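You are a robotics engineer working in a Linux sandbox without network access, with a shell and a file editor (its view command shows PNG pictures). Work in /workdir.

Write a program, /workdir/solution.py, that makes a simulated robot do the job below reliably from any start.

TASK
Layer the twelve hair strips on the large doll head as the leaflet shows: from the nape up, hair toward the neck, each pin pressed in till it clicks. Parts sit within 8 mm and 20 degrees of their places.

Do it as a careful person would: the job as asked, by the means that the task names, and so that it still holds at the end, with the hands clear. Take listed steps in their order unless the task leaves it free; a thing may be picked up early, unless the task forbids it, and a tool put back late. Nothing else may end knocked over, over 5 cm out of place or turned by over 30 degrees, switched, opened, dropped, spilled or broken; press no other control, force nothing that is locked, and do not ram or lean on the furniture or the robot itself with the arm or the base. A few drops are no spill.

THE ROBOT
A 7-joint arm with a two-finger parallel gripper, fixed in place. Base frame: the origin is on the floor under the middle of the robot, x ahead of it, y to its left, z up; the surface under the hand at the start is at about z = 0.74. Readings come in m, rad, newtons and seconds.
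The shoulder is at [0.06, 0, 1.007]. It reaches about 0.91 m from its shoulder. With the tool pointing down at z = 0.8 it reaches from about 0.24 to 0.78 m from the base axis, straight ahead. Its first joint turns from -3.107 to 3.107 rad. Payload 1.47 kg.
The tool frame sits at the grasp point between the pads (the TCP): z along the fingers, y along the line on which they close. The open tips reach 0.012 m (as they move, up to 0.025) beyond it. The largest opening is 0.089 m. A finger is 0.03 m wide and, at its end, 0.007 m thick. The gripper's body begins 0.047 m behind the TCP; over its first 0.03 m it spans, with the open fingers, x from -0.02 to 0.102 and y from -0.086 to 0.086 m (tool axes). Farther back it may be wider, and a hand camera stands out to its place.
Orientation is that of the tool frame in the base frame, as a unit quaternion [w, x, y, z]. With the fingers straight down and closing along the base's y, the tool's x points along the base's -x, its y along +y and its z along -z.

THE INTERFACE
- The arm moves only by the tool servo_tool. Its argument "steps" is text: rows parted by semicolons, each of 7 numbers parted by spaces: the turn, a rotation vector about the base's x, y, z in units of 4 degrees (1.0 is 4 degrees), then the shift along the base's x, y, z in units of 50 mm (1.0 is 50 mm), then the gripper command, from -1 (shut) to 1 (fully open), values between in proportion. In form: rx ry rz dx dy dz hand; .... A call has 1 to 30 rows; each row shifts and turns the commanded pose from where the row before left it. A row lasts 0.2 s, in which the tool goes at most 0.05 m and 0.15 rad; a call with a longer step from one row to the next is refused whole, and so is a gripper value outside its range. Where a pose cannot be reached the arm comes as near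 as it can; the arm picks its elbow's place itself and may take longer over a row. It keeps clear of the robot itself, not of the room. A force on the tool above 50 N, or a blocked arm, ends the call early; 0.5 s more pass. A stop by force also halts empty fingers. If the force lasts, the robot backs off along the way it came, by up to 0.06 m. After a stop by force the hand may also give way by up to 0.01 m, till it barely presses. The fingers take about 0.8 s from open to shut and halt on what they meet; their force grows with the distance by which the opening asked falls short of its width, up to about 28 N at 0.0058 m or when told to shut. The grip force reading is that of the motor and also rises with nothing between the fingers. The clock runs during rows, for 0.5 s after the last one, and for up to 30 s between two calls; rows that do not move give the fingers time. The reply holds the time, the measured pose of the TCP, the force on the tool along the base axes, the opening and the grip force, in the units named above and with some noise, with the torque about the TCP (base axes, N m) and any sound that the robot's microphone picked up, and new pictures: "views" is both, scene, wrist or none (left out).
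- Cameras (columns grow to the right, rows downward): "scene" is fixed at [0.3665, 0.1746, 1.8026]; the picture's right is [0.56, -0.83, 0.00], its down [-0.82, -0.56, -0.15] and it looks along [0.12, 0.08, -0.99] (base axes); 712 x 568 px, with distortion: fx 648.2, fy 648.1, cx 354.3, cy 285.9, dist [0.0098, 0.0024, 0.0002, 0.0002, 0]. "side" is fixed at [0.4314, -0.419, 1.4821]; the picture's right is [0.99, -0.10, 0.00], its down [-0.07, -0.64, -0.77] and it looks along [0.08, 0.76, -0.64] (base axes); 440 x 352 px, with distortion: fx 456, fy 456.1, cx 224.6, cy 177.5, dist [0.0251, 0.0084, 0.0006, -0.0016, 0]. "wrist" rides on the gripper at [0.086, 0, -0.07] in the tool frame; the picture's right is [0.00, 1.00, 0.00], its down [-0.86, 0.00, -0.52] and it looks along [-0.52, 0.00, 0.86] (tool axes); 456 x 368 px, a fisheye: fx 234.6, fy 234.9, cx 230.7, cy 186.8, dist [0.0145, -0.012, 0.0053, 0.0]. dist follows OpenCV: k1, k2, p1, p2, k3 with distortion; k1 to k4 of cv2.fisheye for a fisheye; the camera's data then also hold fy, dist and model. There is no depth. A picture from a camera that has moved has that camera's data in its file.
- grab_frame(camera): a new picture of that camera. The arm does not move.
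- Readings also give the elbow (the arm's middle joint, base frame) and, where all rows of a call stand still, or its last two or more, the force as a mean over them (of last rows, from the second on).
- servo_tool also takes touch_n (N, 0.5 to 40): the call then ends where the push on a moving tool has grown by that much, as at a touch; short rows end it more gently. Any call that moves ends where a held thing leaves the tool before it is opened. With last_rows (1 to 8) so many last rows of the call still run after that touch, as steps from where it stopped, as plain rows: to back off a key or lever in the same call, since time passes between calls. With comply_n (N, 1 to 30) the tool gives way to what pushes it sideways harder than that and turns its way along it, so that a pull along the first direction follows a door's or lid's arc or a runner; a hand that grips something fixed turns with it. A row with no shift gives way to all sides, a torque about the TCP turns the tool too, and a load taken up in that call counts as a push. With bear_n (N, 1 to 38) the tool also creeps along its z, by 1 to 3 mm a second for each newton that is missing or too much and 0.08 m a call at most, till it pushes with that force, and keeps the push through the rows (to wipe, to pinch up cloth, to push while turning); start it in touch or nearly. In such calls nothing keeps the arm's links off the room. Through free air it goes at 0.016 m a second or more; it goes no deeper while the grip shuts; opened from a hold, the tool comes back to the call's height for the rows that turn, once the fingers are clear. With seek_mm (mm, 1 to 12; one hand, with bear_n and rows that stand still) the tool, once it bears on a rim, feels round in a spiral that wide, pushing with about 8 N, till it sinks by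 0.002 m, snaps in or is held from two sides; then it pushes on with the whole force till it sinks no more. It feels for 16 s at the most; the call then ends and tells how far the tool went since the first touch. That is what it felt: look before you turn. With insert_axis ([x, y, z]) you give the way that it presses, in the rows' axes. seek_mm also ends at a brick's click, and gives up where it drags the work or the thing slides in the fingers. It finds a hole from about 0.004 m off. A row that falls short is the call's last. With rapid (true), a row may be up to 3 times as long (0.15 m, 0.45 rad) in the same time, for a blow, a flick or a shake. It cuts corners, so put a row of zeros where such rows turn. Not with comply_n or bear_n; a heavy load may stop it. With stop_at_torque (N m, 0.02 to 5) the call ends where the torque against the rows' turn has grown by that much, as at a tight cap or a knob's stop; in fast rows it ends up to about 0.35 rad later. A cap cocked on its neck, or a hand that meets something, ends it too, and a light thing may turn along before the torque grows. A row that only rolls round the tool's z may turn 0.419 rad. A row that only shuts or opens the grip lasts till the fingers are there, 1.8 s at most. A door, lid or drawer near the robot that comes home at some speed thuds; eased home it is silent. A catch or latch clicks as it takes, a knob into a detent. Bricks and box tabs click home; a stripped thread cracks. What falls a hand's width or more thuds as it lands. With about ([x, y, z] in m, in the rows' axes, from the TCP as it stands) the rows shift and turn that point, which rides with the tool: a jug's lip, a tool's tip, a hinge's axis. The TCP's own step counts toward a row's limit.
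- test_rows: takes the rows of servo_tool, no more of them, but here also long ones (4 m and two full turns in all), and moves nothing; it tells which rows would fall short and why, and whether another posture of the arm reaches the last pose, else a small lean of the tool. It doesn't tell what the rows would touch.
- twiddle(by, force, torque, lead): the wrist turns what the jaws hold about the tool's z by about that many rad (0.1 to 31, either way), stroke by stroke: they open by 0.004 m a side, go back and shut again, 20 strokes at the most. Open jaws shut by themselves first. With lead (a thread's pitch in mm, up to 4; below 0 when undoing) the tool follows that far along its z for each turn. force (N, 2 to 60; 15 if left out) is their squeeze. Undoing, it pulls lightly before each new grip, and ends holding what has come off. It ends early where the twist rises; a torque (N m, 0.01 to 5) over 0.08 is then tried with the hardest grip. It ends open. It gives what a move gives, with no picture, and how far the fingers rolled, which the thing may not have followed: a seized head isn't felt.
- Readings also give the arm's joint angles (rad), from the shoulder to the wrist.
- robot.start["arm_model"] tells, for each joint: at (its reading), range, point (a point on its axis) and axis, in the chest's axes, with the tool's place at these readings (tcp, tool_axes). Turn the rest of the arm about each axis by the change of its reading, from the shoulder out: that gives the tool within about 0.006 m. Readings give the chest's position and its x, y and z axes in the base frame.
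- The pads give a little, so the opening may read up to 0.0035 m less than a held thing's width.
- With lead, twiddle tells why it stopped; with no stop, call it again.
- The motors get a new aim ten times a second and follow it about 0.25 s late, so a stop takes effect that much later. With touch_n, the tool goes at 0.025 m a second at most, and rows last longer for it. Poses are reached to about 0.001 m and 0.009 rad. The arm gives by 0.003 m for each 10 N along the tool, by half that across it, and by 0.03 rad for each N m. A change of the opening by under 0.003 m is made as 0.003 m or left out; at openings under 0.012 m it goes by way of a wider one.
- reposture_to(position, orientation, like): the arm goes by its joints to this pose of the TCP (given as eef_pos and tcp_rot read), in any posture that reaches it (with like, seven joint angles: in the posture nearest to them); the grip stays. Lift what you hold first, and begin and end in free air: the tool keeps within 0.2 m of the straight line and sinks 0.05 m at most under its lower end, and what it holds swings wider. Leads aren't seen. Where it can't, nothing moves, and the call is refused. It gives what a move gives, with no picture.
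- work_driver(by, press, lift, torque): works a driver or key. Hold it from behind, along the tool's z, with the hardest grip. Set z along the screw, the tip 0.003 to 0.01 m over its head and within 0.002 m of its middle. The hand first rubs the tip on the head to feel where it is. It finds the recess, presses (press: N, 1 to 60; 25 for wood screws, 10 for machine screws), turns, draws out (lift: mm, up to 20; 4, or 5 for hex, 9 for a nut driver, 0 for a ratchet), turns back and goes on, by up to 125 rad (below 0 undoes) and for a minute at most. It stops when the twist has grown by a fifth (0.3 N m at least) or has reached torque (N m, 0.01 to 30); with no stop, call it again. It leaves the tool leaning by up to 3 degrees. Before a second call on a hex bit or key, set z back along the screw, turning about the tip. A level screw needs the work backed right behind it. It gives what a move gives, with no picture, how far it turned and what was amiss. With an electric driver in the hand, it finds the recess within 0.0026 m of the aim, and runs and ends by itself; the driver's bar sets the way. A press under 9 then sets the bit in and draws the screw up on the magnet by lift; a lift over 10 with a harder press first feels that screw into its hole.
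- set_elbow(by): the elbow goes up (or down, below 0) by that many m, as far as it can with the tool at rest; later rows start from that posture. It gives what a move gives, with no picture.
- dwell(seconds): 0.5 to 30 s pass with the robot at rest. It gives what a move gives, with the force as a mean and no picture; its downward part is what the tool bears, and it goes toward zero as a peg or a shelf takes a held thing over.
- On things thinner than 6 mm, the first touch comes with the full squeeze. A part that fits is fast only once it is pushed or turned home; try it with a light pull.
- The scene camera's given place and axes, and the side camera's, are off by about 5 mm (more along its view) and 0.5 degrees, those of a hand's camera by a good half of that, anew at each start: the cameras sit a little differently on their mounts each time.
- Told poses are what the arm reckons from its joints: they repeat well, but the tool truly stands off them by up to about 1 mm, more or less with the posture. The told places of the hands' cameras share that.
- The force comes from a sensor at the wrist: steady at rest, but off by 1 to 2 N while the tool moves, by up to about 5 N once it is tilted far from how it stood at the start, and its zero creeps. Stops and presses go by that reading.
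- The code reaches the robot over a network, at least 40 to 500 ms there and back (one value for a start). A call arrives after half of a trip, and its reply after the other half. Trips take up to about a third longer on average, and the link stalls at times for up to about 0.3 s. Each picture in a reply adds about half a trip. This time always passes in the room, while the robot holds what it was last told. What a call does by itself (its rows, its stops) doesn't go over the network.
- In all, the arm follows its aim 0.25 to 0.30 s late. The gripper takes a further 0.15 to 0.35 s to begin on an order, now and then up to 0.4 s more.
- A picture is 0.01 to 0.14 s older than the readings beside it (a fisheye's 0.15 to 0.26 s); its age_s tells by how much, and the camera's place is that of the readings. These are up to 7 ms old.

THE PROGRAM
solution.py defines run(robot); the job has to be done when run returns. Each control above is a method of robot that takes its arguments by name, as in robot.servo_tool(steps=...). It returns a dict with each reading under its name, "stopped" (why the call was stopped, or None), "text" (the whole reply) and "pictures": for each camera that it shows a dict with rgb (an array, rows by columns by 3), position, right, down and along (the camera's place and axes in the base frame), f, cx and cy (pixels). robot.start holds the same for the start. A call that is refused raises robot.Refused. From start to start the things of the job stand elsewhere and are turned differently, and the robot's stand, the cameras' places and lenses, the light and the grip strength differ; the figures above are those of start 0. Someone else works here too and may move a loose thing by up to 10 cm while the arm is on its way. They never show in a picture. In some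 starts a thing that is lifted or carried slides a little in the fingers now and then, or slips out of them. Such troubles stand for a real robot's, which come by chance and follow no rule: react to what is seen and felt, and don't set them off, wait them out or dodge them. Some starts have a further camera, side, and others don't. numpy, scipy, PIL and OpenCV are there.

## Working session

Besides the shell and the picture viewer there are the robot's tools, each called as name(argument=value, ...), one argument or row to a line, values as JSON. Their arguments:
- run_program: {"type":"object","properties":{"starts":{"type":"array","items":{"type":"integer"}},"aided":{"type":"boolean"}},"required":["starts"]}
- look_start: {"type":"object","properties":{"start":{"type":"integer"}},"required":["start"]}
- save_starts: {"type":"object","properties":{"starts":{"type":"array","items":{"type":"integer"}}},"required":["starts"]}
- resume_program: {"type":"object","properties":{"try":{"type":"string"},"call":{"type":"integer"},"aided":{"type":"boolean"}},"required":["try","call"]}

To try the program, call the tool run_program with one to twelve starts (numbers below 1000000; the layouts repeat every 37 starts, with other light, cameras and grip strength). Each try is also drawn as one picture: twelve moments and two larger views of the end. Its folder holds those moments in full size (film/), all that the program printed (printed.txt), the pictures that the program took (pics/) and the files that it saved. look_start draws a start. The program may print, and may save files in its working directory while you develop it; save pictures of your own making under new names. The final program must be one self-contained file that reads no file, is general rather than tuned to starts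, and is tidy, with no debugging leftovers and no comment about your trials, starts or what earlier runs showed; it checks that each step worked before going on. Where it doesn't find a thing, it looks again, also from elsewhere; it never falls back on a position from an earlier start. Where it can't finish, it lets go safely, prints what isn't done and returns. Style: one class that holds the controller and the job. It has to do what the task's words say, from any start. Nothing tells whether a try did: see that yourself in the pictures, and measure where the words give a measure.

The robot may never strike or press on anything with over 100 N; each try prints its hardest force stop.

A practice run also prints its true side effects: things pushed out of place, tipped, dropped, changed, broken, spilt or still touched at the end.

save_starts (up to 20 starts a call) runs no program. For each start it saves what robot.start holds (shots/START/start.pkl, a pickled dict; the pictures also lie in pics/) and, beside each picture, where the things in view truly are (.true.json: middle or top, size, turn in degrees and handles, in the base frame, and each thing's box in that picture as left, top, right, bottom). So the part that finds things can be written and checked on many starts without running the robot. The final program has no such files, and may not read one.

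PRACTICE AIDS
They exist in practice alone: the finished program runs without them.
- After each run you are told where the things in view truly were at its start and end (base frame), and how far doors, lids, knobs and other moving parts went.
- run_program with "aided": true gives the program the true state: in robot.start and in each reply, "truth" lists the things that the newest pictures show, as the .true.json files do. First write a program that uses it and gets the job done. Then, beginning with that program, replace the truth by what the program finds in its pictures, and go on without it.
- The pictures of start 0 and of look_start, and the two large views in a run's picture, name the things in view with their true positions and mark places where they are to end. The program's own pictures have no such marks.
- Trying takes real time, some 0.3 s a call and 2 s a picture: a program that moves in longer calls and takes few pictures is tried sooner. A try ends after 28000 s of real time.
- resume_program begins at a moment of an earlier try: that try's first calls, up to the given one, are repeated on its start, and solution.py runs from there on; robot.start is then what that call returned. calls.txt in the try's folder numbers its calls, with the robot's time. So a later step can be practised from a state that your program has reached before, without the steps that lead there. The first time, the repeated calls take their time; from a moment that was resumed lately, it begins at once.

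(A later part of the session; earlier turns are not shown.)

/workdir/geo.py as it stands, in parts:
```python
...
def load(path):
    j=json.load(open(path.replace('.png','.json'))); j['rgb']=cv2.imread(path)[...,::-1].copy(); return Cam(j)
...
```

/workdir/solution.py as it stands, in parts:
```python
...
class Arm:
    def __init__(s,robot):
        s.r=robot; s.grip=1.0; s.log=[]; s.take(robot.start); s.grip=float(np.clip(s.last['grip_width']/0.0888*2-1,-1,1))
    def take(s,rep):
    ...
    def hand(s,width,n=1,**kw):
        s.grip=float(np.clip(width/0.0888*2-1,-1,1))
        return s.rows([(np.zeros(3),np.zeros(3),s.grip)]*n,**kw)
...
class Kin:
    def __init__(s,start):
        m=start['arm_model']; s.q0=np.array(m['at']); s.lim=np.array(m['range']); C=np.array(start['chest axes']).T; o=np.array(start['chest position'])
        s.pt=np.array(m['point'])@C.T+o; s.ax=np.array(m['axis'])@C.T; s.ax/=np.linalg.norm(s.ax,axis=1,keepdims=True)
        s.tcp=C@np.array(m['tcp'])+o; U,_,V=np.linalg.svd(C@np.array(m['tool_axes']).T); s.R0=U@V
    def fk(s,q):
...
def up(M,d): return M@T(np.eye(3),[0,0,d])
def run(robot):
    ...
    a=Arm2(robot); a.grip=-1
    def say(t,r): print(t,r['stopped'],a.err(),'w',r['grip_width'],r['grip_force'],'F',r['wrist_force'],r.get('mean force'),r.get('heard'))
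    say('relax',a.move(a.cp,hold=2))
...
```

View /workdir/v/a.png

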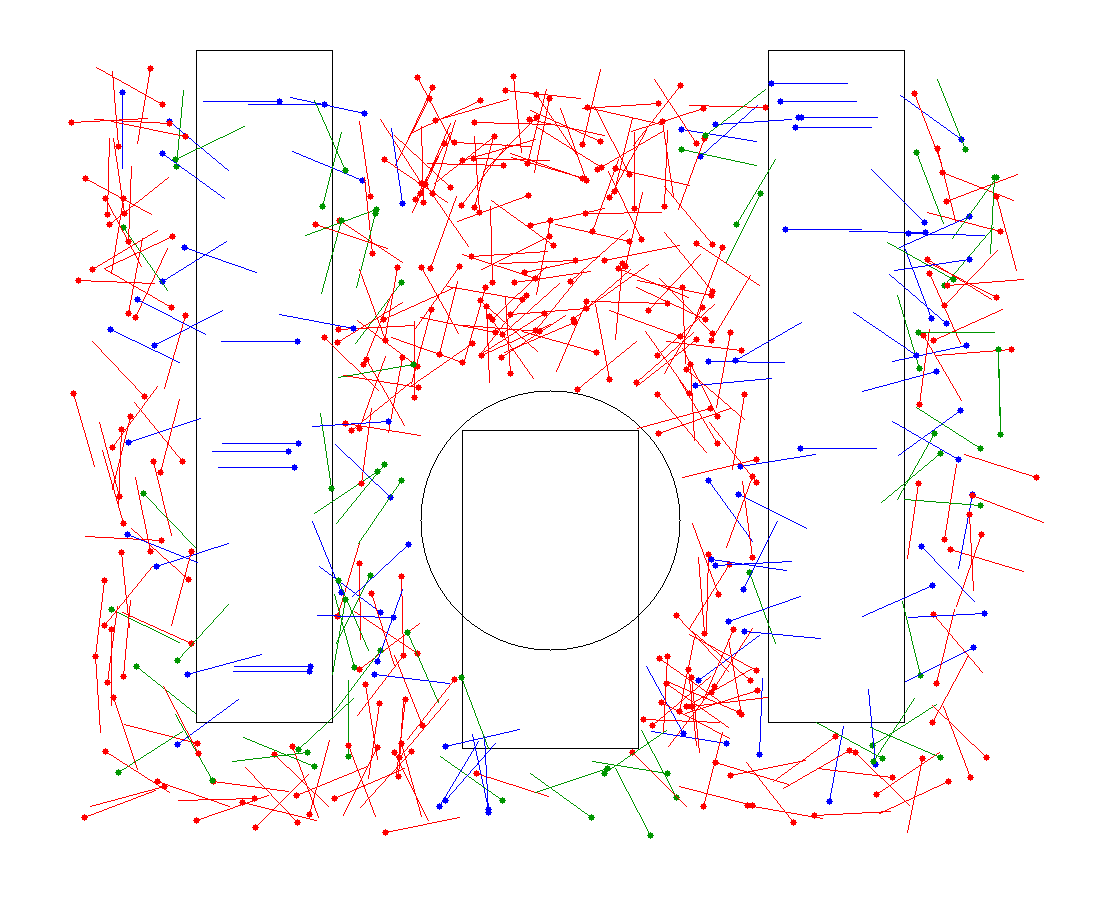

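View /workdir/v/b.png

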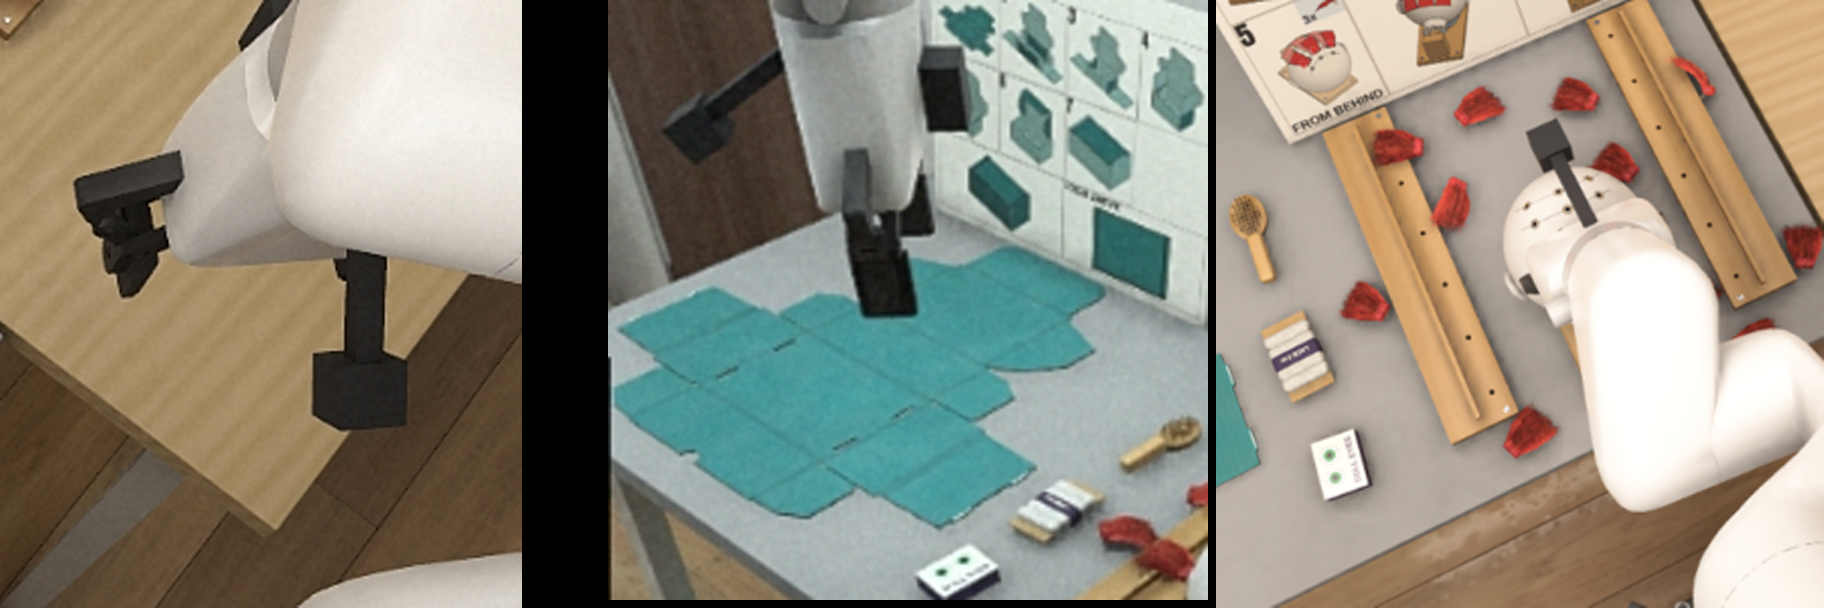

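```bash
mkdir -p /workdir/src && cd /workdir/src && cat > a_head.py <<'E'
"""Pins twelve hair strips into a doll head, row by row from the nape up.

Frames (4 x 4 matrices, metres):
  station  on the table under the middle of the head, x from the neck to the crown, z up
  strip    where the pin leaves the bound end, y along the hair, z against the pin
  tool     as the robot gives it, with the hand camera on its +x side
"""
from itertools import product
from types import SimpleNamespace

import cv2
import numpy as np
from scipy.optimize import least_squares
from scipy.spatial import cKDTree
from scipy.spatial.transform import Rotation

MM = 0.001
TABLE_Z = 0.74
FULL_OPENING = 0.0888
CAMERA_AT = np.array([0.086, 0.0, -0.07])
CAMERA_LEAN = 31.1

HEAD_RADIUS = 65 * MM
HEAD_CENTRE = np.array([0, 0, 86]) * MM
CROWN_AXIS = np.array([np.cos(np.radians(18)), 0, np.sin(np.radians(18))])
ROW_ANGLES = (100, 82, 64, 46)
HOLE_PITCH = 30.75 * MM
RACK_HOLES = np.array([[-73 + 56 * k, y, 14] for y in (-125, 125) for k in range(6)]) * MM

# The fixture as boxes (x, y and z ranges in mm), each mirrored in y.
FIXTURE_BOXES = np.array([
    [[-101, 235], [109, 177], [-20, 14]],        # rack
    [[-93, 227], [142.5, 147.5], [-20, 21]],     # its rib
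    [[-114, 45], [-44, 44], [-20, 10]],          # foot of the stand
    [[-111, -90], [-20, 20], [-20, 73]],         # its post
]) * MM
FIXTURE_BALLS = np.array([
    [0, 0, 86, 65],                              # head
    [-6, 55, 83, 19],                            # ear
    [-60, 0, 66, 26],                            # neck
    [-75, 0, 62, 27],
    [0, 0, 0, 44],                               # cradle
]) * MM
# What belongs to the neighbouring jobs stays outside these bounds.
NEIGHBOUR_BOXES = np.array([
    [[-110, 230], [247, 295], [-20, 17]],
    [[-40, 15], [-360, -310], [-20, 40]],
    [[-40, 140], [-620, -400], [-20, 115]],
]) * MM
LEAFLET_FOOT, LEAFLET_LEAN, LEAFLET_HEIGHT, WALL_X = 237 * MM, np.radians(28), 0.275, 0.43
TABLE_FRONT, TABLE_SEAM = -157 * MM, -216 * MM


def pose(rotation=None, position=(0, 0, 0)):
    """Homogeneous matrices from (stacks of) rotations and positions."""
    rotation = np.eye(3) if rotation is None else np.asarray(rotation, float)
    position = np.asarray(position, float)
    out = np.zeros(np.broadcast_shapes(rotation.shape[:-2], position.shape[:-1]) + (4, 4))
    out[..., :3, :3], out[..., :3, 3], out[..., 3, 3] = rotation, position, 1
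    return out


def shift(x=0.0, y=0.0, z=0.0):
    return pose(None, np.stack(np.broadcast_arrays(x, y, z), -1))


def turn(axis, degrees):
    vector = np.radians(np.asarray(degrees, float))[..., None] * np.eye(3)["xyz".index(axis)]
    return pose(Rotation.from_rotvec(vector).as_matrix())


def twist(x):
    """A shift x[:3] and a rotation vector x[3:6] as one pose."""
    return pose(Rotation.from_rotvec(x[3:6]).as_matrix(), x[:3])


def inverse(frame):
    back = np.swapaxes(frame[..., :3, :3], -1, -2)
    return pose(back, -(back @ frame[..., :3, 3:])[..., 0])


def apply(frame, points):
    return points @ np.swapaxes(frame[..., :3, :3], -1, -2) + frame[..., None, :3, 3]


def unit(v):
    return v / (np.linalg.norm(v, axis=-1, keepdims=True) + 1e-12)


def angle_between(a, b):
    """Degrees between the orientations of two (stacks of) poses."""
    trace = (a[..., :3, :3] * b[..., :3, :3]).sum((-1, -2))
    return np.degrees(np.arccos(np.clip((trace - 1) / 2, -1, 1)))


def straight_line(a, b, count):
    """Poses from a to b, both included."""
    t = np.linspace(0, 1, count)[:, None]
    vector = Rotation.from_matrix(b[:3, :3] @ a[:3, :3].T).as_rotvec()
    return pose(Rotation.from_rotvec(t * vector).as_matrix() @ a[:3, :3], a[:3, 3] + t * (b[:3, 3] - a[:3, 3]))


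def hand_down(yaw, pitch=0.0, roll=0.0):
    """Fingers down, the camera on the side given by yaw; a positive pitch raises the camera."""
    return turn("z", yaw) @ turn("x", 180) @ turn("y", pitch) @ turn("x", roll)


def box_distance(points, box):
    out = np.abs(points - box.mean(1)) - (box[:, 1] - box[:, 0]) / 2
    return np.sqrt((np.maximum(out, 0) ** 2).sum(-1)) + np.minimum(out.max(-1), 0)


def seats():
    """Where the strips belong in the station frame, nape row first."""
    back = np.array([-CROWN_AXIS[2], 0, CROWN_AXIS[0]])
    out = []
    for polar, side in product(np.radians(ROW_ANGLES), (-1, 0, 1)):
        around = side * HOLE_PITCH / (HEAD_RADIUS * np.sin(polar))
        normal = np.cos(polar) * CROWN_AXIS + np.sin(polar) * (np.cos(around) * back + [0, np.sin(around), 0])
        hair = unit(normal * (normal @ CROWN_AXIS) - CROWN_AXIS)
        out.append(pose(np.c_[np.cross(hair, normal), hair, normal], HEAD_CENTRE + HEAD_RADIUS * normal))
    return np.array(out)


def fingertip(opening):
    """How far the fingertips reach beyond the tool's origin."""
    return np.sqrt((55 * MM) ** 2 - (opening / 2 - 9 * MM) ** 2) - 30 * MM


def finger_points(opening):
    """Points on both fingers, in the tool frame."""
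    inner, tip = opening / 2, fingertip(opening)
    return np.array([[x * MM, side * (inner + outer * (7 + 0.42 * back) * MM), tip - back * MM]
                     for side in (-1, 1) for outer in (0, 1)
                     for back, xs in ((0, (-15, -9, -3, 3, 9, 15)), (6, (-15, 15)), (14, (-15, 0, 15)),
                                      (25, (-15, 15)), (38, (-15, 0, 15))) for x in xs])


def hand_balls(opening):
    """Balls (x, y, z, radius) that cover the hand behind its fingers, in the tool frame."""
    knuckle, level = opening / 2 / MM + 26, fingertip(opening) / MM - 61
    balls = [[90, 0, -77, 24], [70, 0, -105, 12], [50, 0, -122, 12], [-36, 0, -108, 20], [-36, 0, -132, 20],
             [0, 0, -96, 31], [0, 0, -160, 40], [0, 0, -190, 44], [0, 0, -225, 50], [0, 0, -255, 50]]
    for side in (-1, 1):
        balls += [[0, side * knuckle, level, 17], [0, side * (knuckle - 12), level + 14, 17],
                  [0, side * (knuckle + 43) / 2, (level - 91) / 2, 16],
                  [0, side * 10, -66, 22], [0, side * 30, -66, 22], [0, side * 23, -96, 31], [0, side * 10, -125, 39]]
        balls += [[x, side * y, -50, 4] for x in (-17, 17) for y in (10, 28, 43)]
    return np.array(balls) * MM


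def make_view(picture, correction=None):
    """A picture with its camera; the correction is applied in the camera's own axes."""
    u, _, vt = np.linalg.svd(np.c_[picture["right"], picture["down"], picture["along"]])
    told = pose(u @ vt, picture["position"])
    return SimpleNamespace(
        rgb=np.asarray(picture["rgb"]), told=told, frame=told if correction is None else told @ correction,
        focal=np.array([picture["f"], picture.get("fy", picture["f"])]),
        centre=np.array([picture["cx"], picture["cy"]]),
        dist=np.asarray(picture.get("dist", np.zeros(5)), float), fisheye=picture.get("model") == "fisheye")


def radial(view, t):
    """The lens's stretch at the angle (fisheye) or slope t."""
    k = view.dist[:4] if view.fisheye else view.dist[[0, 1, 4]]
    return np.polyval(np.r_[k[::-1], 1], t * t)


def project(view, points):
    local = (points - view.frame[:3, 3]) @ view.frame[:3, :3]
    r = np.hypot(local[..., 0], local[..., 1]) + 1e-12
    t = np.arctan2(r, local[..., 2]) if view.fisheye else r / np.maximum(local[..., 2], 1e-3)
    return local[..., :2] * (t * radial(view, t) / r)[..., None] * view.focal + view.centre


def rays(view, pixels):
    m = (np.asarray(pixels, float) - view.centre) / view.focal
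    r = t = np.hypot(m[..., 0], m[..., 1]) + 1e-12
    for _ in range(4):
        t = r / radial(view, t)
    t = t if view.fisheye else np.arctan(t)
    return np.concatenate([m * (np.sin(t) / r)[..., None], np.cos(t)[..., None]], -1) @ view.frame[:3, :3].T


def on_level(view, pixels, z):
    """Where the rays through these pixels meet the height z."""
    d = rays(view, pixels)
    return view.frame[:3, 3] + d * ((z - view.frame[2, 3]) / np.minimum(d[..., 2], -1e-3))[..., None]


def sample(image, pixels):
    """Bilinear samples of a one-channel image."""
    x = np.clip(pixels[..., 0], 0, image.shape[1] - 1.001)
    y = np.clip(pixels[..., 1], 0, image.shape[0] - 1.001)
    i, j = y.astype(int), x.astype(int)
    x, y = x - j, y - i
    return ((image[i, j] * (1 - x) + image[i, j + 1] * x) * (1 - y)
            + (image[i + 1, j] * (1 - x) + image[i + 1, j + 1] * x) * y)


def dark_dots(view, size):
    """Sub-pixel centres of dark dots about `size` pixels across, and the map of their contrast."""
    grey = view.rgb.astype(np.float32).mean(2)
    reach = 2 * int(round(1.3 * size)) + 1
    ground = cv2.morphologyEx(cv2.GaussianBlur(grey, (0, 0), 0.8), cv2.MORPH_CLOSE,
                              cv2.getStructuringElement(cv2.MORPH_ELLIPSE, (reach, reach)))
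    fine = cv2.GaussianBlur(grey, (0, 0), max(0.9, size / 4.5))
    contrast = (ground - fine) / (ground + 30)
    peaks = (fine == cv2.erode(fine, np.ones((5, 5)))) & (contrast > 0.18)
    y, x = np.nonzero(peaks[1:-1, 1:-1])
    y, x = y + 1, x + 1
    dx = (fine[y, x - 1] - fine[y, x + 1]) / (2 * (fine[y, x - 1] + fine[y, x + 1]) - 4 * fine[y, x] + 1e-6)
    dy = (fine[y - 1, x] - fine[y + 1, x]) / (2 * (fine[y - 1, x] + fine[y + 1, x]) - 4 * fine[y, x] + 1e-6)
    return np.c_[x + dx, y + dy], contrast


SEATS = seats()
CAMERA = pose(None, CAMERA_AT) @ turn("y", -CAMERA_LEAN) @ turn("z", 90)
E
cat > c_arm.py <<'E'


class DollHairJob:
    """Drives the arm and does the job."""

    def __init__(self, robot):
        self.robot = robot
        start = robot.start
        model, chest = start["arm_model"], pose(np.transpose(start["chest axes"]), start["chest position"])
        u, _, vt = np.linalg.svd(np.transpose(model["tool_axes"]))
        self.model_joints, self.limits = np.array(model["at"]), np.array(model["range"])
        self.model_points = apply(chest, np.array(model["point"]))
        self.model_axes = unit(np.array(model["axis"]) @ chest[:3, :3].T)
        self.model_tool = chest @ pose(u @ vt, model["tcp"])
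        self.sounds = ""
        self.note(start)
        self.aim = self.tool
        self.opening = self.width
        self.camera_fix = np.eye(4)
        self.station = None
        self.loose = []
        self.seated = []
        self.held = None

    # ---------------------------------------------------------------- kinematics

    def forward(self, joints):
        """Tool poses, and a point and the axis of each joint, for rows of joint angles."""
        frame, points, axes = np.tile(np.eye(4), (len(joints), 1, 1)), [], []
        for k, (point, axis) in enumerate(zip(self.model_points, self.model_axes)):
            points.append(frame[:, :3, :3] @ point + frame[:, :3, 3])
            axes.append(frame[:, :3, :3] @ axis)
            angle = (joints[:, k] - self.model_joints[k])[:, None, None]
            cross = np.cross(np.eye(3), axis)
            spin = np.eye(3) + np.sin(angle) * cross + (1 - np.cos(angle)) * (cross @ cross)
            frame = frame @ pose(spin, point - spin @ point)
        return frame @ self.model_tool, np.stack(points, 1), np.stack(axes, 1)

    def solve(self, tools, seed=None):
        """Joint angles for tool poses, the elbow upright unless seeded, and which of them are usable."""
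        if seed is None:
            away = tools[:, :3, 3] - 0.2 * tools[:, :3, 2] - self.model_points[0]
            bearing = np.arctan2(away[:, 1], away[:, 0])
            yaw = np.arctan2(tools[:, 1, 0] + tools[:, 0, 1], tools[:, 0, 0] - tools[:, 1, 1])
            joints = np.tile([0, 0.3, 0, 1.7, 0, 1.1, 0], (len(tools), 1))
            joints[:, 0], joints[:, 6] = bearing, (bearing - yaw + np.pi) % (2 * np.pi) - np.pi
        else:
            joints = np.broadcast_to(seed, (len(tools), 7)).copy()
        low, high = self.limits[:, 0] + 0.04, self.limits[:, 1] - 0.04
        for step in range(26):
            at, points, axes = self.forward(joints)
            error = np.c_[tools[:, :3, 3] - at[:, :3, 3],
                          0.3 * Rotation.from_matrix(tools[:, :3, :3] @ np.swapaxes(at[:, :3, :3], 1, 2)).as_rotvec()]
            columns = np.concatenate([np.cross(axes, at[:, None, :3, 3] - points), 0.3 * axes], 2)
            wish = np.zeros_like(joints)
            if seed is None and step < 20:
                wish[:, 2], wish[:, 4] = -0.4 * joints[:, 2], -0.1 * joints[:, 4]
                wish[:, 6] = np.clip(joints[:, 6], -2.8, 2.8) - joints[:, 6]
            rest = error - (wish[:, None] @ columns)[:, 0]
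            gram = np.swapaxes(columns, 1, 2) @ columns + 2e-4 * np.eye(6)
            change = wish + (columns @ np.linalg.solve(gram, rest[..., None]))[..., 0]
            change *= np.minimum(1, 0.35 / (np.abs(change).max(1, keepdims=True) + 1e-9))
            joints = np.clip(joints + change, low, high)
        usable = (np.linalg.norm(error, axis=1) < 0.5 * MM) & (joints[:, 3] > 0.42) & (np.abs(joints[:, 2]) < 1.7)
        return joints, usable & (self.self_clearance(joints) > 0)

    def self_clearance(self, joints):
        """Room between the hand and the robot's own column, upper arm and forearm."""
        tools, points, _ = self.forward(joints)
        probes = apply(tools, np.array([[0.09, 0, -0.077], [0, 0, -0.03], [0, 0, -0.11], [0, 0, -0.2]]))
        radii = np.array([0.03, 0.06, 0.055, 0.05])
        shoulder, elbow, wrist = points[:, 0], points[:, 3], points[:, 5]
        room = []
        for a, b, radius, count in ((shoulder - [0, 0, 0.4], shoulder, 0.09, 4), (shoulder, elbow, 0.08, 4),
                                    (elbow, wrist, 0.06, 2)):
            along, offset = (b - a)[:, None], probes[:, :count] - a[:, None]
            t = np.clip((offset * along).sum(-1) / (along ** 2).sum(-1), 0, 1)[..., None]
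            room.append((np.linalg.norm(offset - t * along, axis=-1) - radius - radii[:count]).min(1))
        return np.min(room, 0)

    # ---------------------------------------------------------------- clearance

    def fixture_distance(self, points):
        """Distance from points to the table, the head on its stand and the racks."""
        p = (points - self.station[:3, 3]) @ self.station[:3, :3]
        p[..., 1] = np.abs(p[..., 1])
        distance = p[..., 2].copy()
        for box in FIXTURE_BOXES:
            np.minimum(distance, box_distance(p, box), out=distance)
        for ball in FIXTURE_BALLS:
            np.minimum(distance, np.sqrt(((p - ball[:3]) ** 2).sum(-1)) - ball[3], out=distance)
        return distance

    def room_distance(self, points):
        """Distance from points to the fixture, the leaflets, the wall and the neighbours' things."""
        p = (points - self.station[:3, 3]) @ self.station[:3, :3]
        leaflet = (LEAFLET_FOOT - p[..., 0]) * np.cos(LEAFLET_LEAN) + p[..., 2] * np.sin(LEAFLET_LEAN)
        distance = np.minimum(np.maximum(leaflet, p[..., 2] - LEAFLET_HEIGHT), WALL_X - p[..., 0])
        for box in NEIGHBOUR_BOXES:
            np.minimum(distance, box_distance(p, box), out=distance)
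        return np.minimum(distance, self.fixture_distance(points))

    def strips_distance(self, points, strips):
        """Distance from points to the nearest of these strip poses, up to 40 mm."""
        distance = np.full(points.shape[:-1], 0.04)
        for strip in strips:
            near = ((points - apply(strip, STRIP_MIDDLE)) ** 2).sum(-1) < 0.07 ** 2
            distance[near] = np.minimum(distance[near], strip_distance(apply(inverse(strip), points[near])))
        return distance

    def hand_clearance(self, tools, opening, strips=()):
        """For each tool pose the room round the fingers and the room round the rest of the hand."""
        fingers, balls = finger_points(opening), hand_balls(opening)
        points = apply(tools, np.vstack([fingers, balls[:, :3]]))
        distance = self.room_distance(points)
        if len(strips):
            distance = np.minimum(distance, self.strips_distance(points, strips) + (distance > 0.04))
        return distance[:, :len(fingers)].min(1), (distance[:, len(fingers):] - balls[:, 3]).min(1)

    def arm_clearance(self, joints):
        """For each posture the room round the wrist and the forearm."""
        _, points, _ = self.forward(joints)
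        t = np.linspace(0, 1, 6)[:, None]
        return self.room_distance(points[:, None, 5] * (1 - t) + points[:, None, 3] * t).min(1) - 0.075

    def travel_clearance(self, tools):
        """The least room round the hand and what it holds, for each tool pose."""
        if self.station is None:
            return tools[:, 2, 3] - TABLE_Z - 0.25
        room = np.minimum(*self.hand_clearance(tools, max(self.opening, self.width), self.other_strips()))
        if self.held is not None:
            points = apply(tools @ self.held, STRIP_BODY)
            room = np.minimum(room, self.room_distance(points).min(1))
            room = np.minimum(room, self.strips_distance(points, self.other_strips()).min(1))
        return room

    def other_strips(self, but=None):
        return [s.frame for s in self.loose if s is not but] + [self.station @ SEATS[k] for k in self.seated]

    # ---------------------------------------------------------------- motion

    def note(self, reply):
        w, x, y, z = reply["tcp_rot"]
        self.tool = pose(Rotation.from_quat([x, y, z, w]).as_matrix(), reply["eef_pos"])
        self.joints = np.array(reply["joint angles"])
        self.width, self.stopped = reply["grip_width"], reply.get("stopped")
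        self.force = np.array(reply.get("mean force") or reply["wrist_force"])
        self.sounds += "".join(line for line in reply["text"].splitlines() if line.startswith("heard"))

    def send(self, poses, **options):
        """Sends poses, the first being the present aim, as rows."""
        grip = np.clip(2 * self.opening / FULL_OPENING - 1, -1, 1)
        spins = Rotation.from_matrix(poses[1:, :3, :3] @ np.swapaxes(poses[:-1, :3, :3], 1, 2)).as_rotvec(degrees=True)
        rows = np.c_[spins / 4, np.diff(poses[:, :3, 3], axis=0) / 0.05, np.full(len(spins), grip)]
        self.note(self.robot.servo_tool(steps="; ".join(" ".join(f"{v:.5f}" for v in row) for row in rows), **options))
        self.aim = poses[-1]
        if self.stopped:
            passed = np.concatenate([straight_line(a, b, 21) for a, b in zip(poses[:-1], poses[1:])])
            miss = np.linalg.norm(passed[:, :3, 3] - self.tool[:3, 3], axis=1) + MM * angle_between(passed, self.tool)
            self.aim = passed[miss.argmin()]

    def move(self, *targets, step=0.03, rest=0, **options):
        """Goes straight through the targets; True if nothing stopped it."""
        poses = [self.aim]
        for target in targets:
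            rows = max(np.linalg.norm(target[:3, 3] - poses[-1][:3, 3]) / step, angle_between(target, poses[-1]) / 7)
            poses += list(straight_line(poses[-1], target, max(1, int(np.ceil(rows - 1e-6))) + 1)[1:])
        poses = np.array(poses + [poses[-1]] * rest)
        for first in range(0, len(poses) - 1, 30):
            self.send(poses[first:first + 31], **options)
            if self.stopped:
                return False
        return True

    def set_opening(self, opening):
        self.opening = opening
        self.move(self.aim)

    def arrived(self, target):
        return np.linalg.norm(self.tool[:3, 3] - target[:3, 3]) < 3 * MM and angle_between(self.tool, target) < 1.5

    def way_out(self, tool, joints):
        """A pose in free air, and its posture, that a straight move joins to this one; None if there is none."""
        room = self.travel_clearance(tool[None])[0]
        if room >= FREE_AIR or self.station is None:
            return tool, joints
        inward = (self.model_points[0] - tool[:3, 3]) * [1, 1, 0]
        off_head = (tool[:3, 3] - self.station[:3, 3]) * [1, 1, 0]
        ways = unit(np.array([[0, 0, 1], -tool[:3, 2], unit(inward) + [0, 0, 1], unit(inward) + [0, 0, 0.4],
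                              unit(off_head) + [0, 0, 1], unit(off_head) + [0, 0, 0.3]]))
        lengths = np.arange(1, 16) * 0.01
        tools = (pose(None, ways[:, None] * lengths[:, None]) @ tool).reshape(-1, 4, 4)
        rooms = self.travel_clearance(tools).reshape(len(ways), -1)
        postures, usable = self.solve(tools, joints)
        open_way = np.cumprod(usable.reshape(rooms.shape) & (rooms > min(room, 0.01) - 0.5 * MM), axis=1) > 0
        merit = np.where(open_way, np.minimum(rooms, FREE_AIR) - 0.02 * lengths, -1).ravel()
        best = merit.argmax()
        return (tools[best], postures[best]) if merit[best] > 0.6 * FREE_AIR else None

    def swing_is_clear(self, a, b):
        path = np.linspace(a, b, 3 + int(np.abs(b - a).max() / 0.06))
        if self.self_clearance(path).min() < -0.01:
            return False
        room = self.travel_clearance(self.forward(path)[0])
        if self.station is not None:
            room = np.minimum(room, self.arm_clearance(path))
        return room.min() >= min(0.5 * FREE_AIR, room[0] - MM, room[-1] - MM)

    def route(self, a, b):
        """Postures through which the arm swings clear from a to b; None if none is found."""
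        if self.swing_is_clear(a, b):
            return [b]
        ends = self.forward(np.array([a, (a + b) / 2, b]))[0]
        seeds = np.array([a, (a + b) / 2, b])
        for rise, pull in ((0.04, 0), (0.08, 0), (0.08, 0.06), (0.14, 0.04), (0.2, 0.1)):
            inward = unit((self.model_points[0] - ends[:, :3, 3]) * [1, 1, 0])
            (up_a, middle, up_b), usable = self.solve(pose(None, inward * pull + [0, 0, rise]) @ ends, seeds)
            for needed, stops in (([1], [middle]), ([0], [up_a]), ([2], [up_b]), ([0, 2], [up_a, up_b]),
                                  ([0, 1, 2], [up_a, middle, up_b])):
                if usable[needed].all() and all(map(self.swing_is_clear, [a] + stops, stops + [b])):
                    return stops + [b]
        return None

    def swing(self, joints, target=None):
        """Goes by the joints to a posture, whose tool pose is the target."""
        target = self.forward(joints[None])[0][0] if target is None else target
        x, y, z, w = Rotation.from_matrix(target[:3, :3]).as_quat().tolist()
        try:
            self.note(self.robot.reposture_to(position=target[:3, 3].tolist(), orientation=[w, x, y, z],
                                              like=joints.tolist()))
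            self.aim = self.tool if self.stopped else target
        except self.robot.Refused:
            path = np.linspace(self.joints, joints, 2 + int(np.abs(joints - self.joints).max() / 0.3))
            self.move(*self.forward(path)[0][1:-1], target)
        if self.stopped or not self.arrived(target):
            self.aim = self.tool if self.stopped or not self.arrived(self.aim) else self.aim
            return False
        return True

    def go(self, target):
        """Brings the tool to the target by way of free air; True if it got there."""
        (posture,), (usable,) = self.solve(target[None])
        if not usable:
            return False
        if self.station is not None and np.abs(posture - self.joints).max() < 0.6:
            room = self.travel_clearance(straight_line(self.aim, target, 20))
            if room.min() >= min(0.012, room[0], room[-1]) - 0.5 * MM:
                return self.move(target, rest=1) and self.arrived(target)
        leave, enter = self.way_out(self.aim, self.joints), self.way_out(target, posture)
        stops = self.route(leave[1], enter[1]) if leave and enter else None
        if stops is None:
            return False
        if leave[0] is not self.aim and not self.move(leave[0]):
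            return False
        if not (all(self.swing(stop) for stop in stops[:-1]) and self.swing(enter[1], enter[0])):
            return False
        return enter[0] is target or (self.move(target, rest=1) and self.arrived(target))
E
cat > d_station.py <<'E'

    # ---------------------------------------------------------------- the station

    def look(self, camera="wrist"):
        view = make_view(self.robot.grab_frame(camera=camera)["pictures"][camera],
                         self.camera_fix if camera == "wrist" else None)
        view.opening = self.width
        if camera == "wrist":
            self.tool = view.told @ inverse(CAMERA)
        return view

    @staticmethod
    def facing(point, distance, attitudes, raised=0.0):
        """Tool poses with these attitudes whose camera sees the point, so many degrees above its axis."""
        sight = (CAMERA @ turn("x", raised) @ shift(z=distance))[:3, 3]
        return pose(attitudes[..., :3, :3], point - attitudes[..., :3, :3] @ sight)

    @staticmethod
    def find_head(view):
        """The station frame that best explains the dark dots of a picture as the head's holes, and its score."""
        top = TABLE_Z + SEATS[4, 2, 3]
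        distance = np.linalg.norm(on_level(view, view.centre, top) - view.frame[:3, 3])
        dots, contrast = dark_dots(view, np.clip(view.focal[0] * 4.5 * MM / distance, 3, 6))
        pale = cv2.medianBlur(np.ascontiguousarray(view.rgb.min(2)), 11)
        dots = dots[sample(pale, dots) > 0.55 * np.percentile(pale, 99)]
        middles = on_level(view, dots, top)
        middles = middles[np.hypot(middles[:, 0], middles[:, 1]) < 1.0]
        if not len(middles):
            return None, 0.0
        normals = SEATS[:, :3, 2]
        around = np.radians(np.arange(0, 360, 30))
        rim = np.c_[0.85 * np.cos(around), 0.85 * np.sin(around), np.full(12, 0.527)]
        pattern = HEAD_CENTRE + HEAD_RADIUS * np.vstack([normals, unit(normals[:-3] + normals[3:]), rim])
        dark = np.minimum(cv2.dilate(contrast, np.ones((3, 3))), 0.4)
        plain = cv2.GaussianBlur(contrast, (0, 0), 1.0)
        best = None, 0.0
        for yaw in range(0, 360, 3):
            frames = pose(None, middles) @ turn("z", yaw) @ pose(None, -SEATS[4, :3, 3])
            pixels = project(view, apply(frames, pattern))
            score = sample(dark, pixels[:, :12]).mean(1) - 1.5 * sample(plain, pixels[:, 12:]).mean(1)
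            if score.max() > best[1]:
                best = frames[score.argmax()], score.max()
        return best

    def locate_station(self):
        """Finds the head roughly: in the start's pictures, else with the arm elsewhere."""
        views = [make_view(picture) for picture in self.robot.start["pictures"].values()]
        for bearing in (None, 0, 45, -45, 90, -90):
            if bearing is not None:
                outlook = turn("z", bearing) @ shift(0.36, 0, TABLE_Z + 0.38) @ hand_down(0, 40)
                self.go(outlook)
                views = [self.look(camera) for camera in self.robot.start["pictures"]]
            frame, score = max(map(self.find_head, views), key=lambda found: found[1])
            if score > 0.27:
                self.station = frame
                return True
        return False

    def survey(self, wanted):
        """Pictures of the station from several sides."""
        views = []
        for (x, y, z), distance, yaw, pitch in wanted:
            options = np.array(list(product((0, -20, 20), (0, -10, 10, -20), (0, 0.04))))
            options = options[np.argsort(np.abs(options) @ [0.5, 1, 300], kind="stable")]
            point = apply(self.station, np.array([[x, y, z]]) * MM)[0]
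            tools = np.array([self.facing(point, distance + further, self.station @ hand_down(yaw + dy, pitch + dp), 8)
                              for dy, dp, further in options])
            usable = self.solve(tools)[1] & (self.travel_clearance(tools) > 0.035)
            if any(self.go(tool) for tool in tools[usable][:3]):
                views.append(self.look())
        return views

    def match_holes(self, view, dots, tolerance):
        """Pairs of a hole of the head or the racks (station frame) and the dot that shows it."""
        holes = np.vstack([SEATS[:, :3, 3], RACK_HOLES])
        normals = np.vstack([SEATS[:, :3, 2], np.tile([0, 0, 1], (len(RACK_HOLES), 1))]) @ self.station[:3, :3].T
        points = apply(self.station, holes)
        pixels = project(view, points)
        miss, nearest = cKDTree(dots).query(pixels)
        good = (miss < tolerance) & ((unit(view.frame[:3, 3] - points) * normals).sum(1) > 0.6)
        good &= sample(self.hidden(view), pixels) == 0
        good[12:] &= ~self.behind_head(view.frame[:3, 3], points[12:])
        return holes[good], dots[nearest[good]]

    def calibrate(self, views):
        """Fits the station's place and the hand camera's mounting error to the holes; True if they fit."""
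        if len(views) < 3:
            return False
        top = apply(self.station, SEATS[4:5, :3, 3])[0]
        dots = [dark_dots(view, view.focal[0] * 4.5 * MM / np.linalg.norm(top - view.frame[:3, 3]))[0] for view in views]
        first, x = self.station, np.zeros(12)
        spread = np.r_[[4 * MM] * 3, [0.008] * 3, 0.02, 0.02, 3 * MM, 0.001, 0.001, 0.05]

        def adopt(x):
            self.camera_fix, self.station = twist(x[:6]), first @ twist(x[6:])
            for view in views:
                view.frame = view.told @ self.camera_fix

        def misses(x):
            adopt(x)
            return np.concatenate([(project(view, apply(self.station, holes)) - seen).ravel()
                                   for view, (holes, seen) in zip(views, pairs)] + [0.5 * x / spread])

        for tolerance in (8, 4, 2, 1.5):
            pairs = [self.match_holes(view, found, tolerance) for view, found in zip(views, dots)]
            x = least_squares(misses, x, x_scale=spread, loss="soft_l1", f_scale=0.5).x
            error = misses(x)[:-12]
        return sum(len(holes) >= 10 for holes, _ in pairs) >= 3 and np.sqrt(np.mean(error ** 2)) < 0.6

    def behind_head(self, eye, points, margin=3 * MM):
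        """Which points the head hides from an eye."""
        centre = apply(self.station, HEAD_CENTRE[None])[0]
        line = points - eye
        t = np.clip(((centre - eye) * line).sum(-1) / (line ** 2).sum(-1), 0, 1)[..., None]
        return (np.linalg.norm(eye + t * line - centre, axis=-1) < HEAD_RADIUS + margin) & (t[..., 0] < 1)

    @staticmethod
    def hidden(view):
        """Mask of the pixels that the hand covers or that lie outside the lens's circle."""
        mask = np.ones(view.rgb.shape[:2], np.uint8)
        cv2.circle(mask, tuple(np.round(view.centre).astype(int).tolist()), int(1.01 * view.focal[0]), 0, -1)
        mask[[0, -1]] = mask[:, [0, -1]] = 1
        inner, tip = view.opening / 2 / MM, fingertip(view.opening) / MM
        parts = [list(product((-20, 21), range(-60, 61, 20), (-46, -60)))]
        for side in (-1, 1):
            parts.append([(x, side * (inner + y), tip - z) for x, y, z in product((-16, 16), (0, 7.5), (-0.5, 40))])
            parts.append([(x, side * (inner + y), tip - z) for x, y, z in product((-10, 10), (5, 13), (15, 40))])
            parts.append([(x, side * (inner + y), tip - z) for x in (-15, 16)
                          for y, z in ((2, 36), (19, 36), (2, 75), (42, 58), (42, 75))])
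        for part in parts:
            pixels = project(view, apply(view.told @ inverse(CAMERA), np.array(part) * MM))
            cv2.fillConvexPoly(mask, cv2.convexHull(np.round(pixels).astype(np.int32)), 1)
        return mask
E
cat > b_strip.py <<'E'
FREE_AIR = 0.04
SURVEY = (((40, 0, 60), 0.27, 0, 35), ((30, 0, 50), 0.27, 85, 10), ((30, 0, 50), 0.27, -85, 10),
          ((20, 0, 80), 0.22, 0, 5), ((0, 0, 80), 0.22, 0, 52))
STRIP_MIDDLE = np.array([[0, 19.5, 0]]) * MM
STRIP_BODY = np.array([[x,y,z] for x in (-9,9) for y in (-3.5,3.5) for z in (0,8)]+[[0,0,-10.3]]+[[x,y,z] for x in (-14,14) for y,z in ((20,5),(20,10),(42,0),(42,3))])*MM
def strip_distance(p):
    return np.minimum(box_distance(p,np.array([[-9,9],[-3.5,8],[0,9]])*MM),box_distance(p,np.array([[-14,14],[8,42],[0,10]])*MM))
E
cat > dev.py <<'E'


import pickle, time, os
np.set_printoptions(precision=4, suppress=True, linewidth=170)
class Dev(DollHairJob):
    def __init__(s, robot):
        s.log=[]; s.tag=''; s.clock=0
        super().__init__(robot)
    def note(s, reply):
        super().note(reply); s.clock=reply.get('clock',s.clock); s.reply=reply
        if s.stopped: print('   [stopped %.1f] %s'%(s.clock,s.stopped[:110]),s.force)
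    def look(s, camera='wrist'):
        v=super().look(camera); v.tag=s.tag; v.clock=s.clock; s.log.append(v); return v
    def swing(s, joints, target=None):
        ok=super().swing(joints,target)
        if not ok or np.abs(s.joints-joints).max()>0.35: print('   [swing %.1f]'%s.clock,ok,joints.round(2),s.joints)
        return ok
    def go(s,target):
        ok=super().go(target)
        if not ok: print('   [go failed %.1f]'%s.clock,target[:3,3],s.tool[:3,3],s.joints)
        return ok
    def save(s):
        pickle.dump(dict(views=[vars(v) for v in s.log],station=s.station,fix=s.camera_fix),open('log.pkl','wb'))
E
cd .. && cat > mk.sh <<'E'
#!/bin/bash
cd /workdir; cat src/[a-y]_*.py > lib.py; cat lib.py "$@" > solution.py
E
chmod +x mk.sh; ./mk.sh; cat > t8.py <<'E'
from lib import *
import pickle,time
np.set_printoptions(precision=4, suppress=True, linewidth=170)
class R: pass
Hd=pickle.load(open('heads.pkl','rb'))
for i in range(0,37,2):
    r=R(); r.start=pickle.load(open(f'shots/{i}/start.pkl','rb')); j=DollHairJob(r); t=time.time()
    out=[]
    for k,p in r.start['pictures'].items():
        f,s=j.find_head(make_view(p)); out.append('%s %.2f %s'%(k,s,'-' if f is None else '%4.0f %4.0f'%(np.linalg.norm(f[:2,3]-Hd[i][2:4])*1000,np.degrees(np.arctan2(f[1,0],f[0,0])))))
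    print(i,out,'%.2f'%(time.time()-t))
print(CAMERA)
E
python3 t8.py
```

```text
0 ['scene 0.40    1   45', 'wrist 0.10  219  138', 'side 0.20    2   48'] 0.46
2 ['scene 0.37    1   90', 'wrist 0.18   13   87', 'side 0.22   25   87'] 0.48
4 ['scene 0.40    0   45', 'wrist 0.12    4   42', 'side 0.18    8   48'] 0.48
6 ['scene 0.38    0   45', 'wrist 0.25    2   48', 'side 0.12  427  144'] 0.43
8 ['scene 0.40    0  -45', 'wrist 0.26   11  -45', 'side 0.17  548 -108'] 0.43
10 ['scene 0.39    0   45', 'wrist 0.08  269  -54', 'side 0.25   10   45'] 0.46
12 ['scene 0.39    1   45', 'wrist 0.19   12   45', 'side 0.12   10   45'] 0.44
14 ['scene 0.38    0   45', 'wrist 0.19    9   45', 'side 0.15    3 -138'] 0.39
16 ['scene 0.39    1   45', 'wrist 0.13    5   42', 'side 0.14   10 -132'] 0.44
18 ['scene 0.33    0    0', 'wrist 0.17    4    0', 'side 0.14   29    3'] 0.40
20 ['scene 0.39    1   45', 'wrist 0.35   10   45', 'side 0.15    6   42'] 0.45
22 ['scene 0.40    1   45', 'wrist 0.34    8   45', 'side 0.12  515  -27'] 0.37
24 ['scene 0.38    0   45', 'wrist 0.12  186 -168', 'side 0.12  299 -126'] 0.38
26 ['scene 0.37    1    0', 'wrist 0.11  223   84', 'side 0.16    8   -3'] 0.37
28 ['scene 0.40    0   45', 'wrist 0.10  248  114', 'side 0.18    2   45'] 0.47
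30 ['scene 0.40    0   45', 'wrist 0.11  290   42', 'side 0.10  307 -129'] 0.41
32 ['scene 0.39    0   45', 'wrist 0.14   15   42', 'side 0.10  281  -57'] 0.42
34 ['scene 0.38    0    0', 'wrist 0.25    5   -3', 'side 0.17    9   -3'] 0.47
36 ['scene 0.39    1   45', 'wrist 0.09   94  -90', 'side 0.13  482 -117'] 0.44
[[ 0.     -0.8563 -0.5165  0.086 ]
 [ 1.      0.      0.      0.    ]
 [ 0.     -0.5165  0.8563 -0.07  ]
 [ 0.      0.      0.      1.    ]]
```

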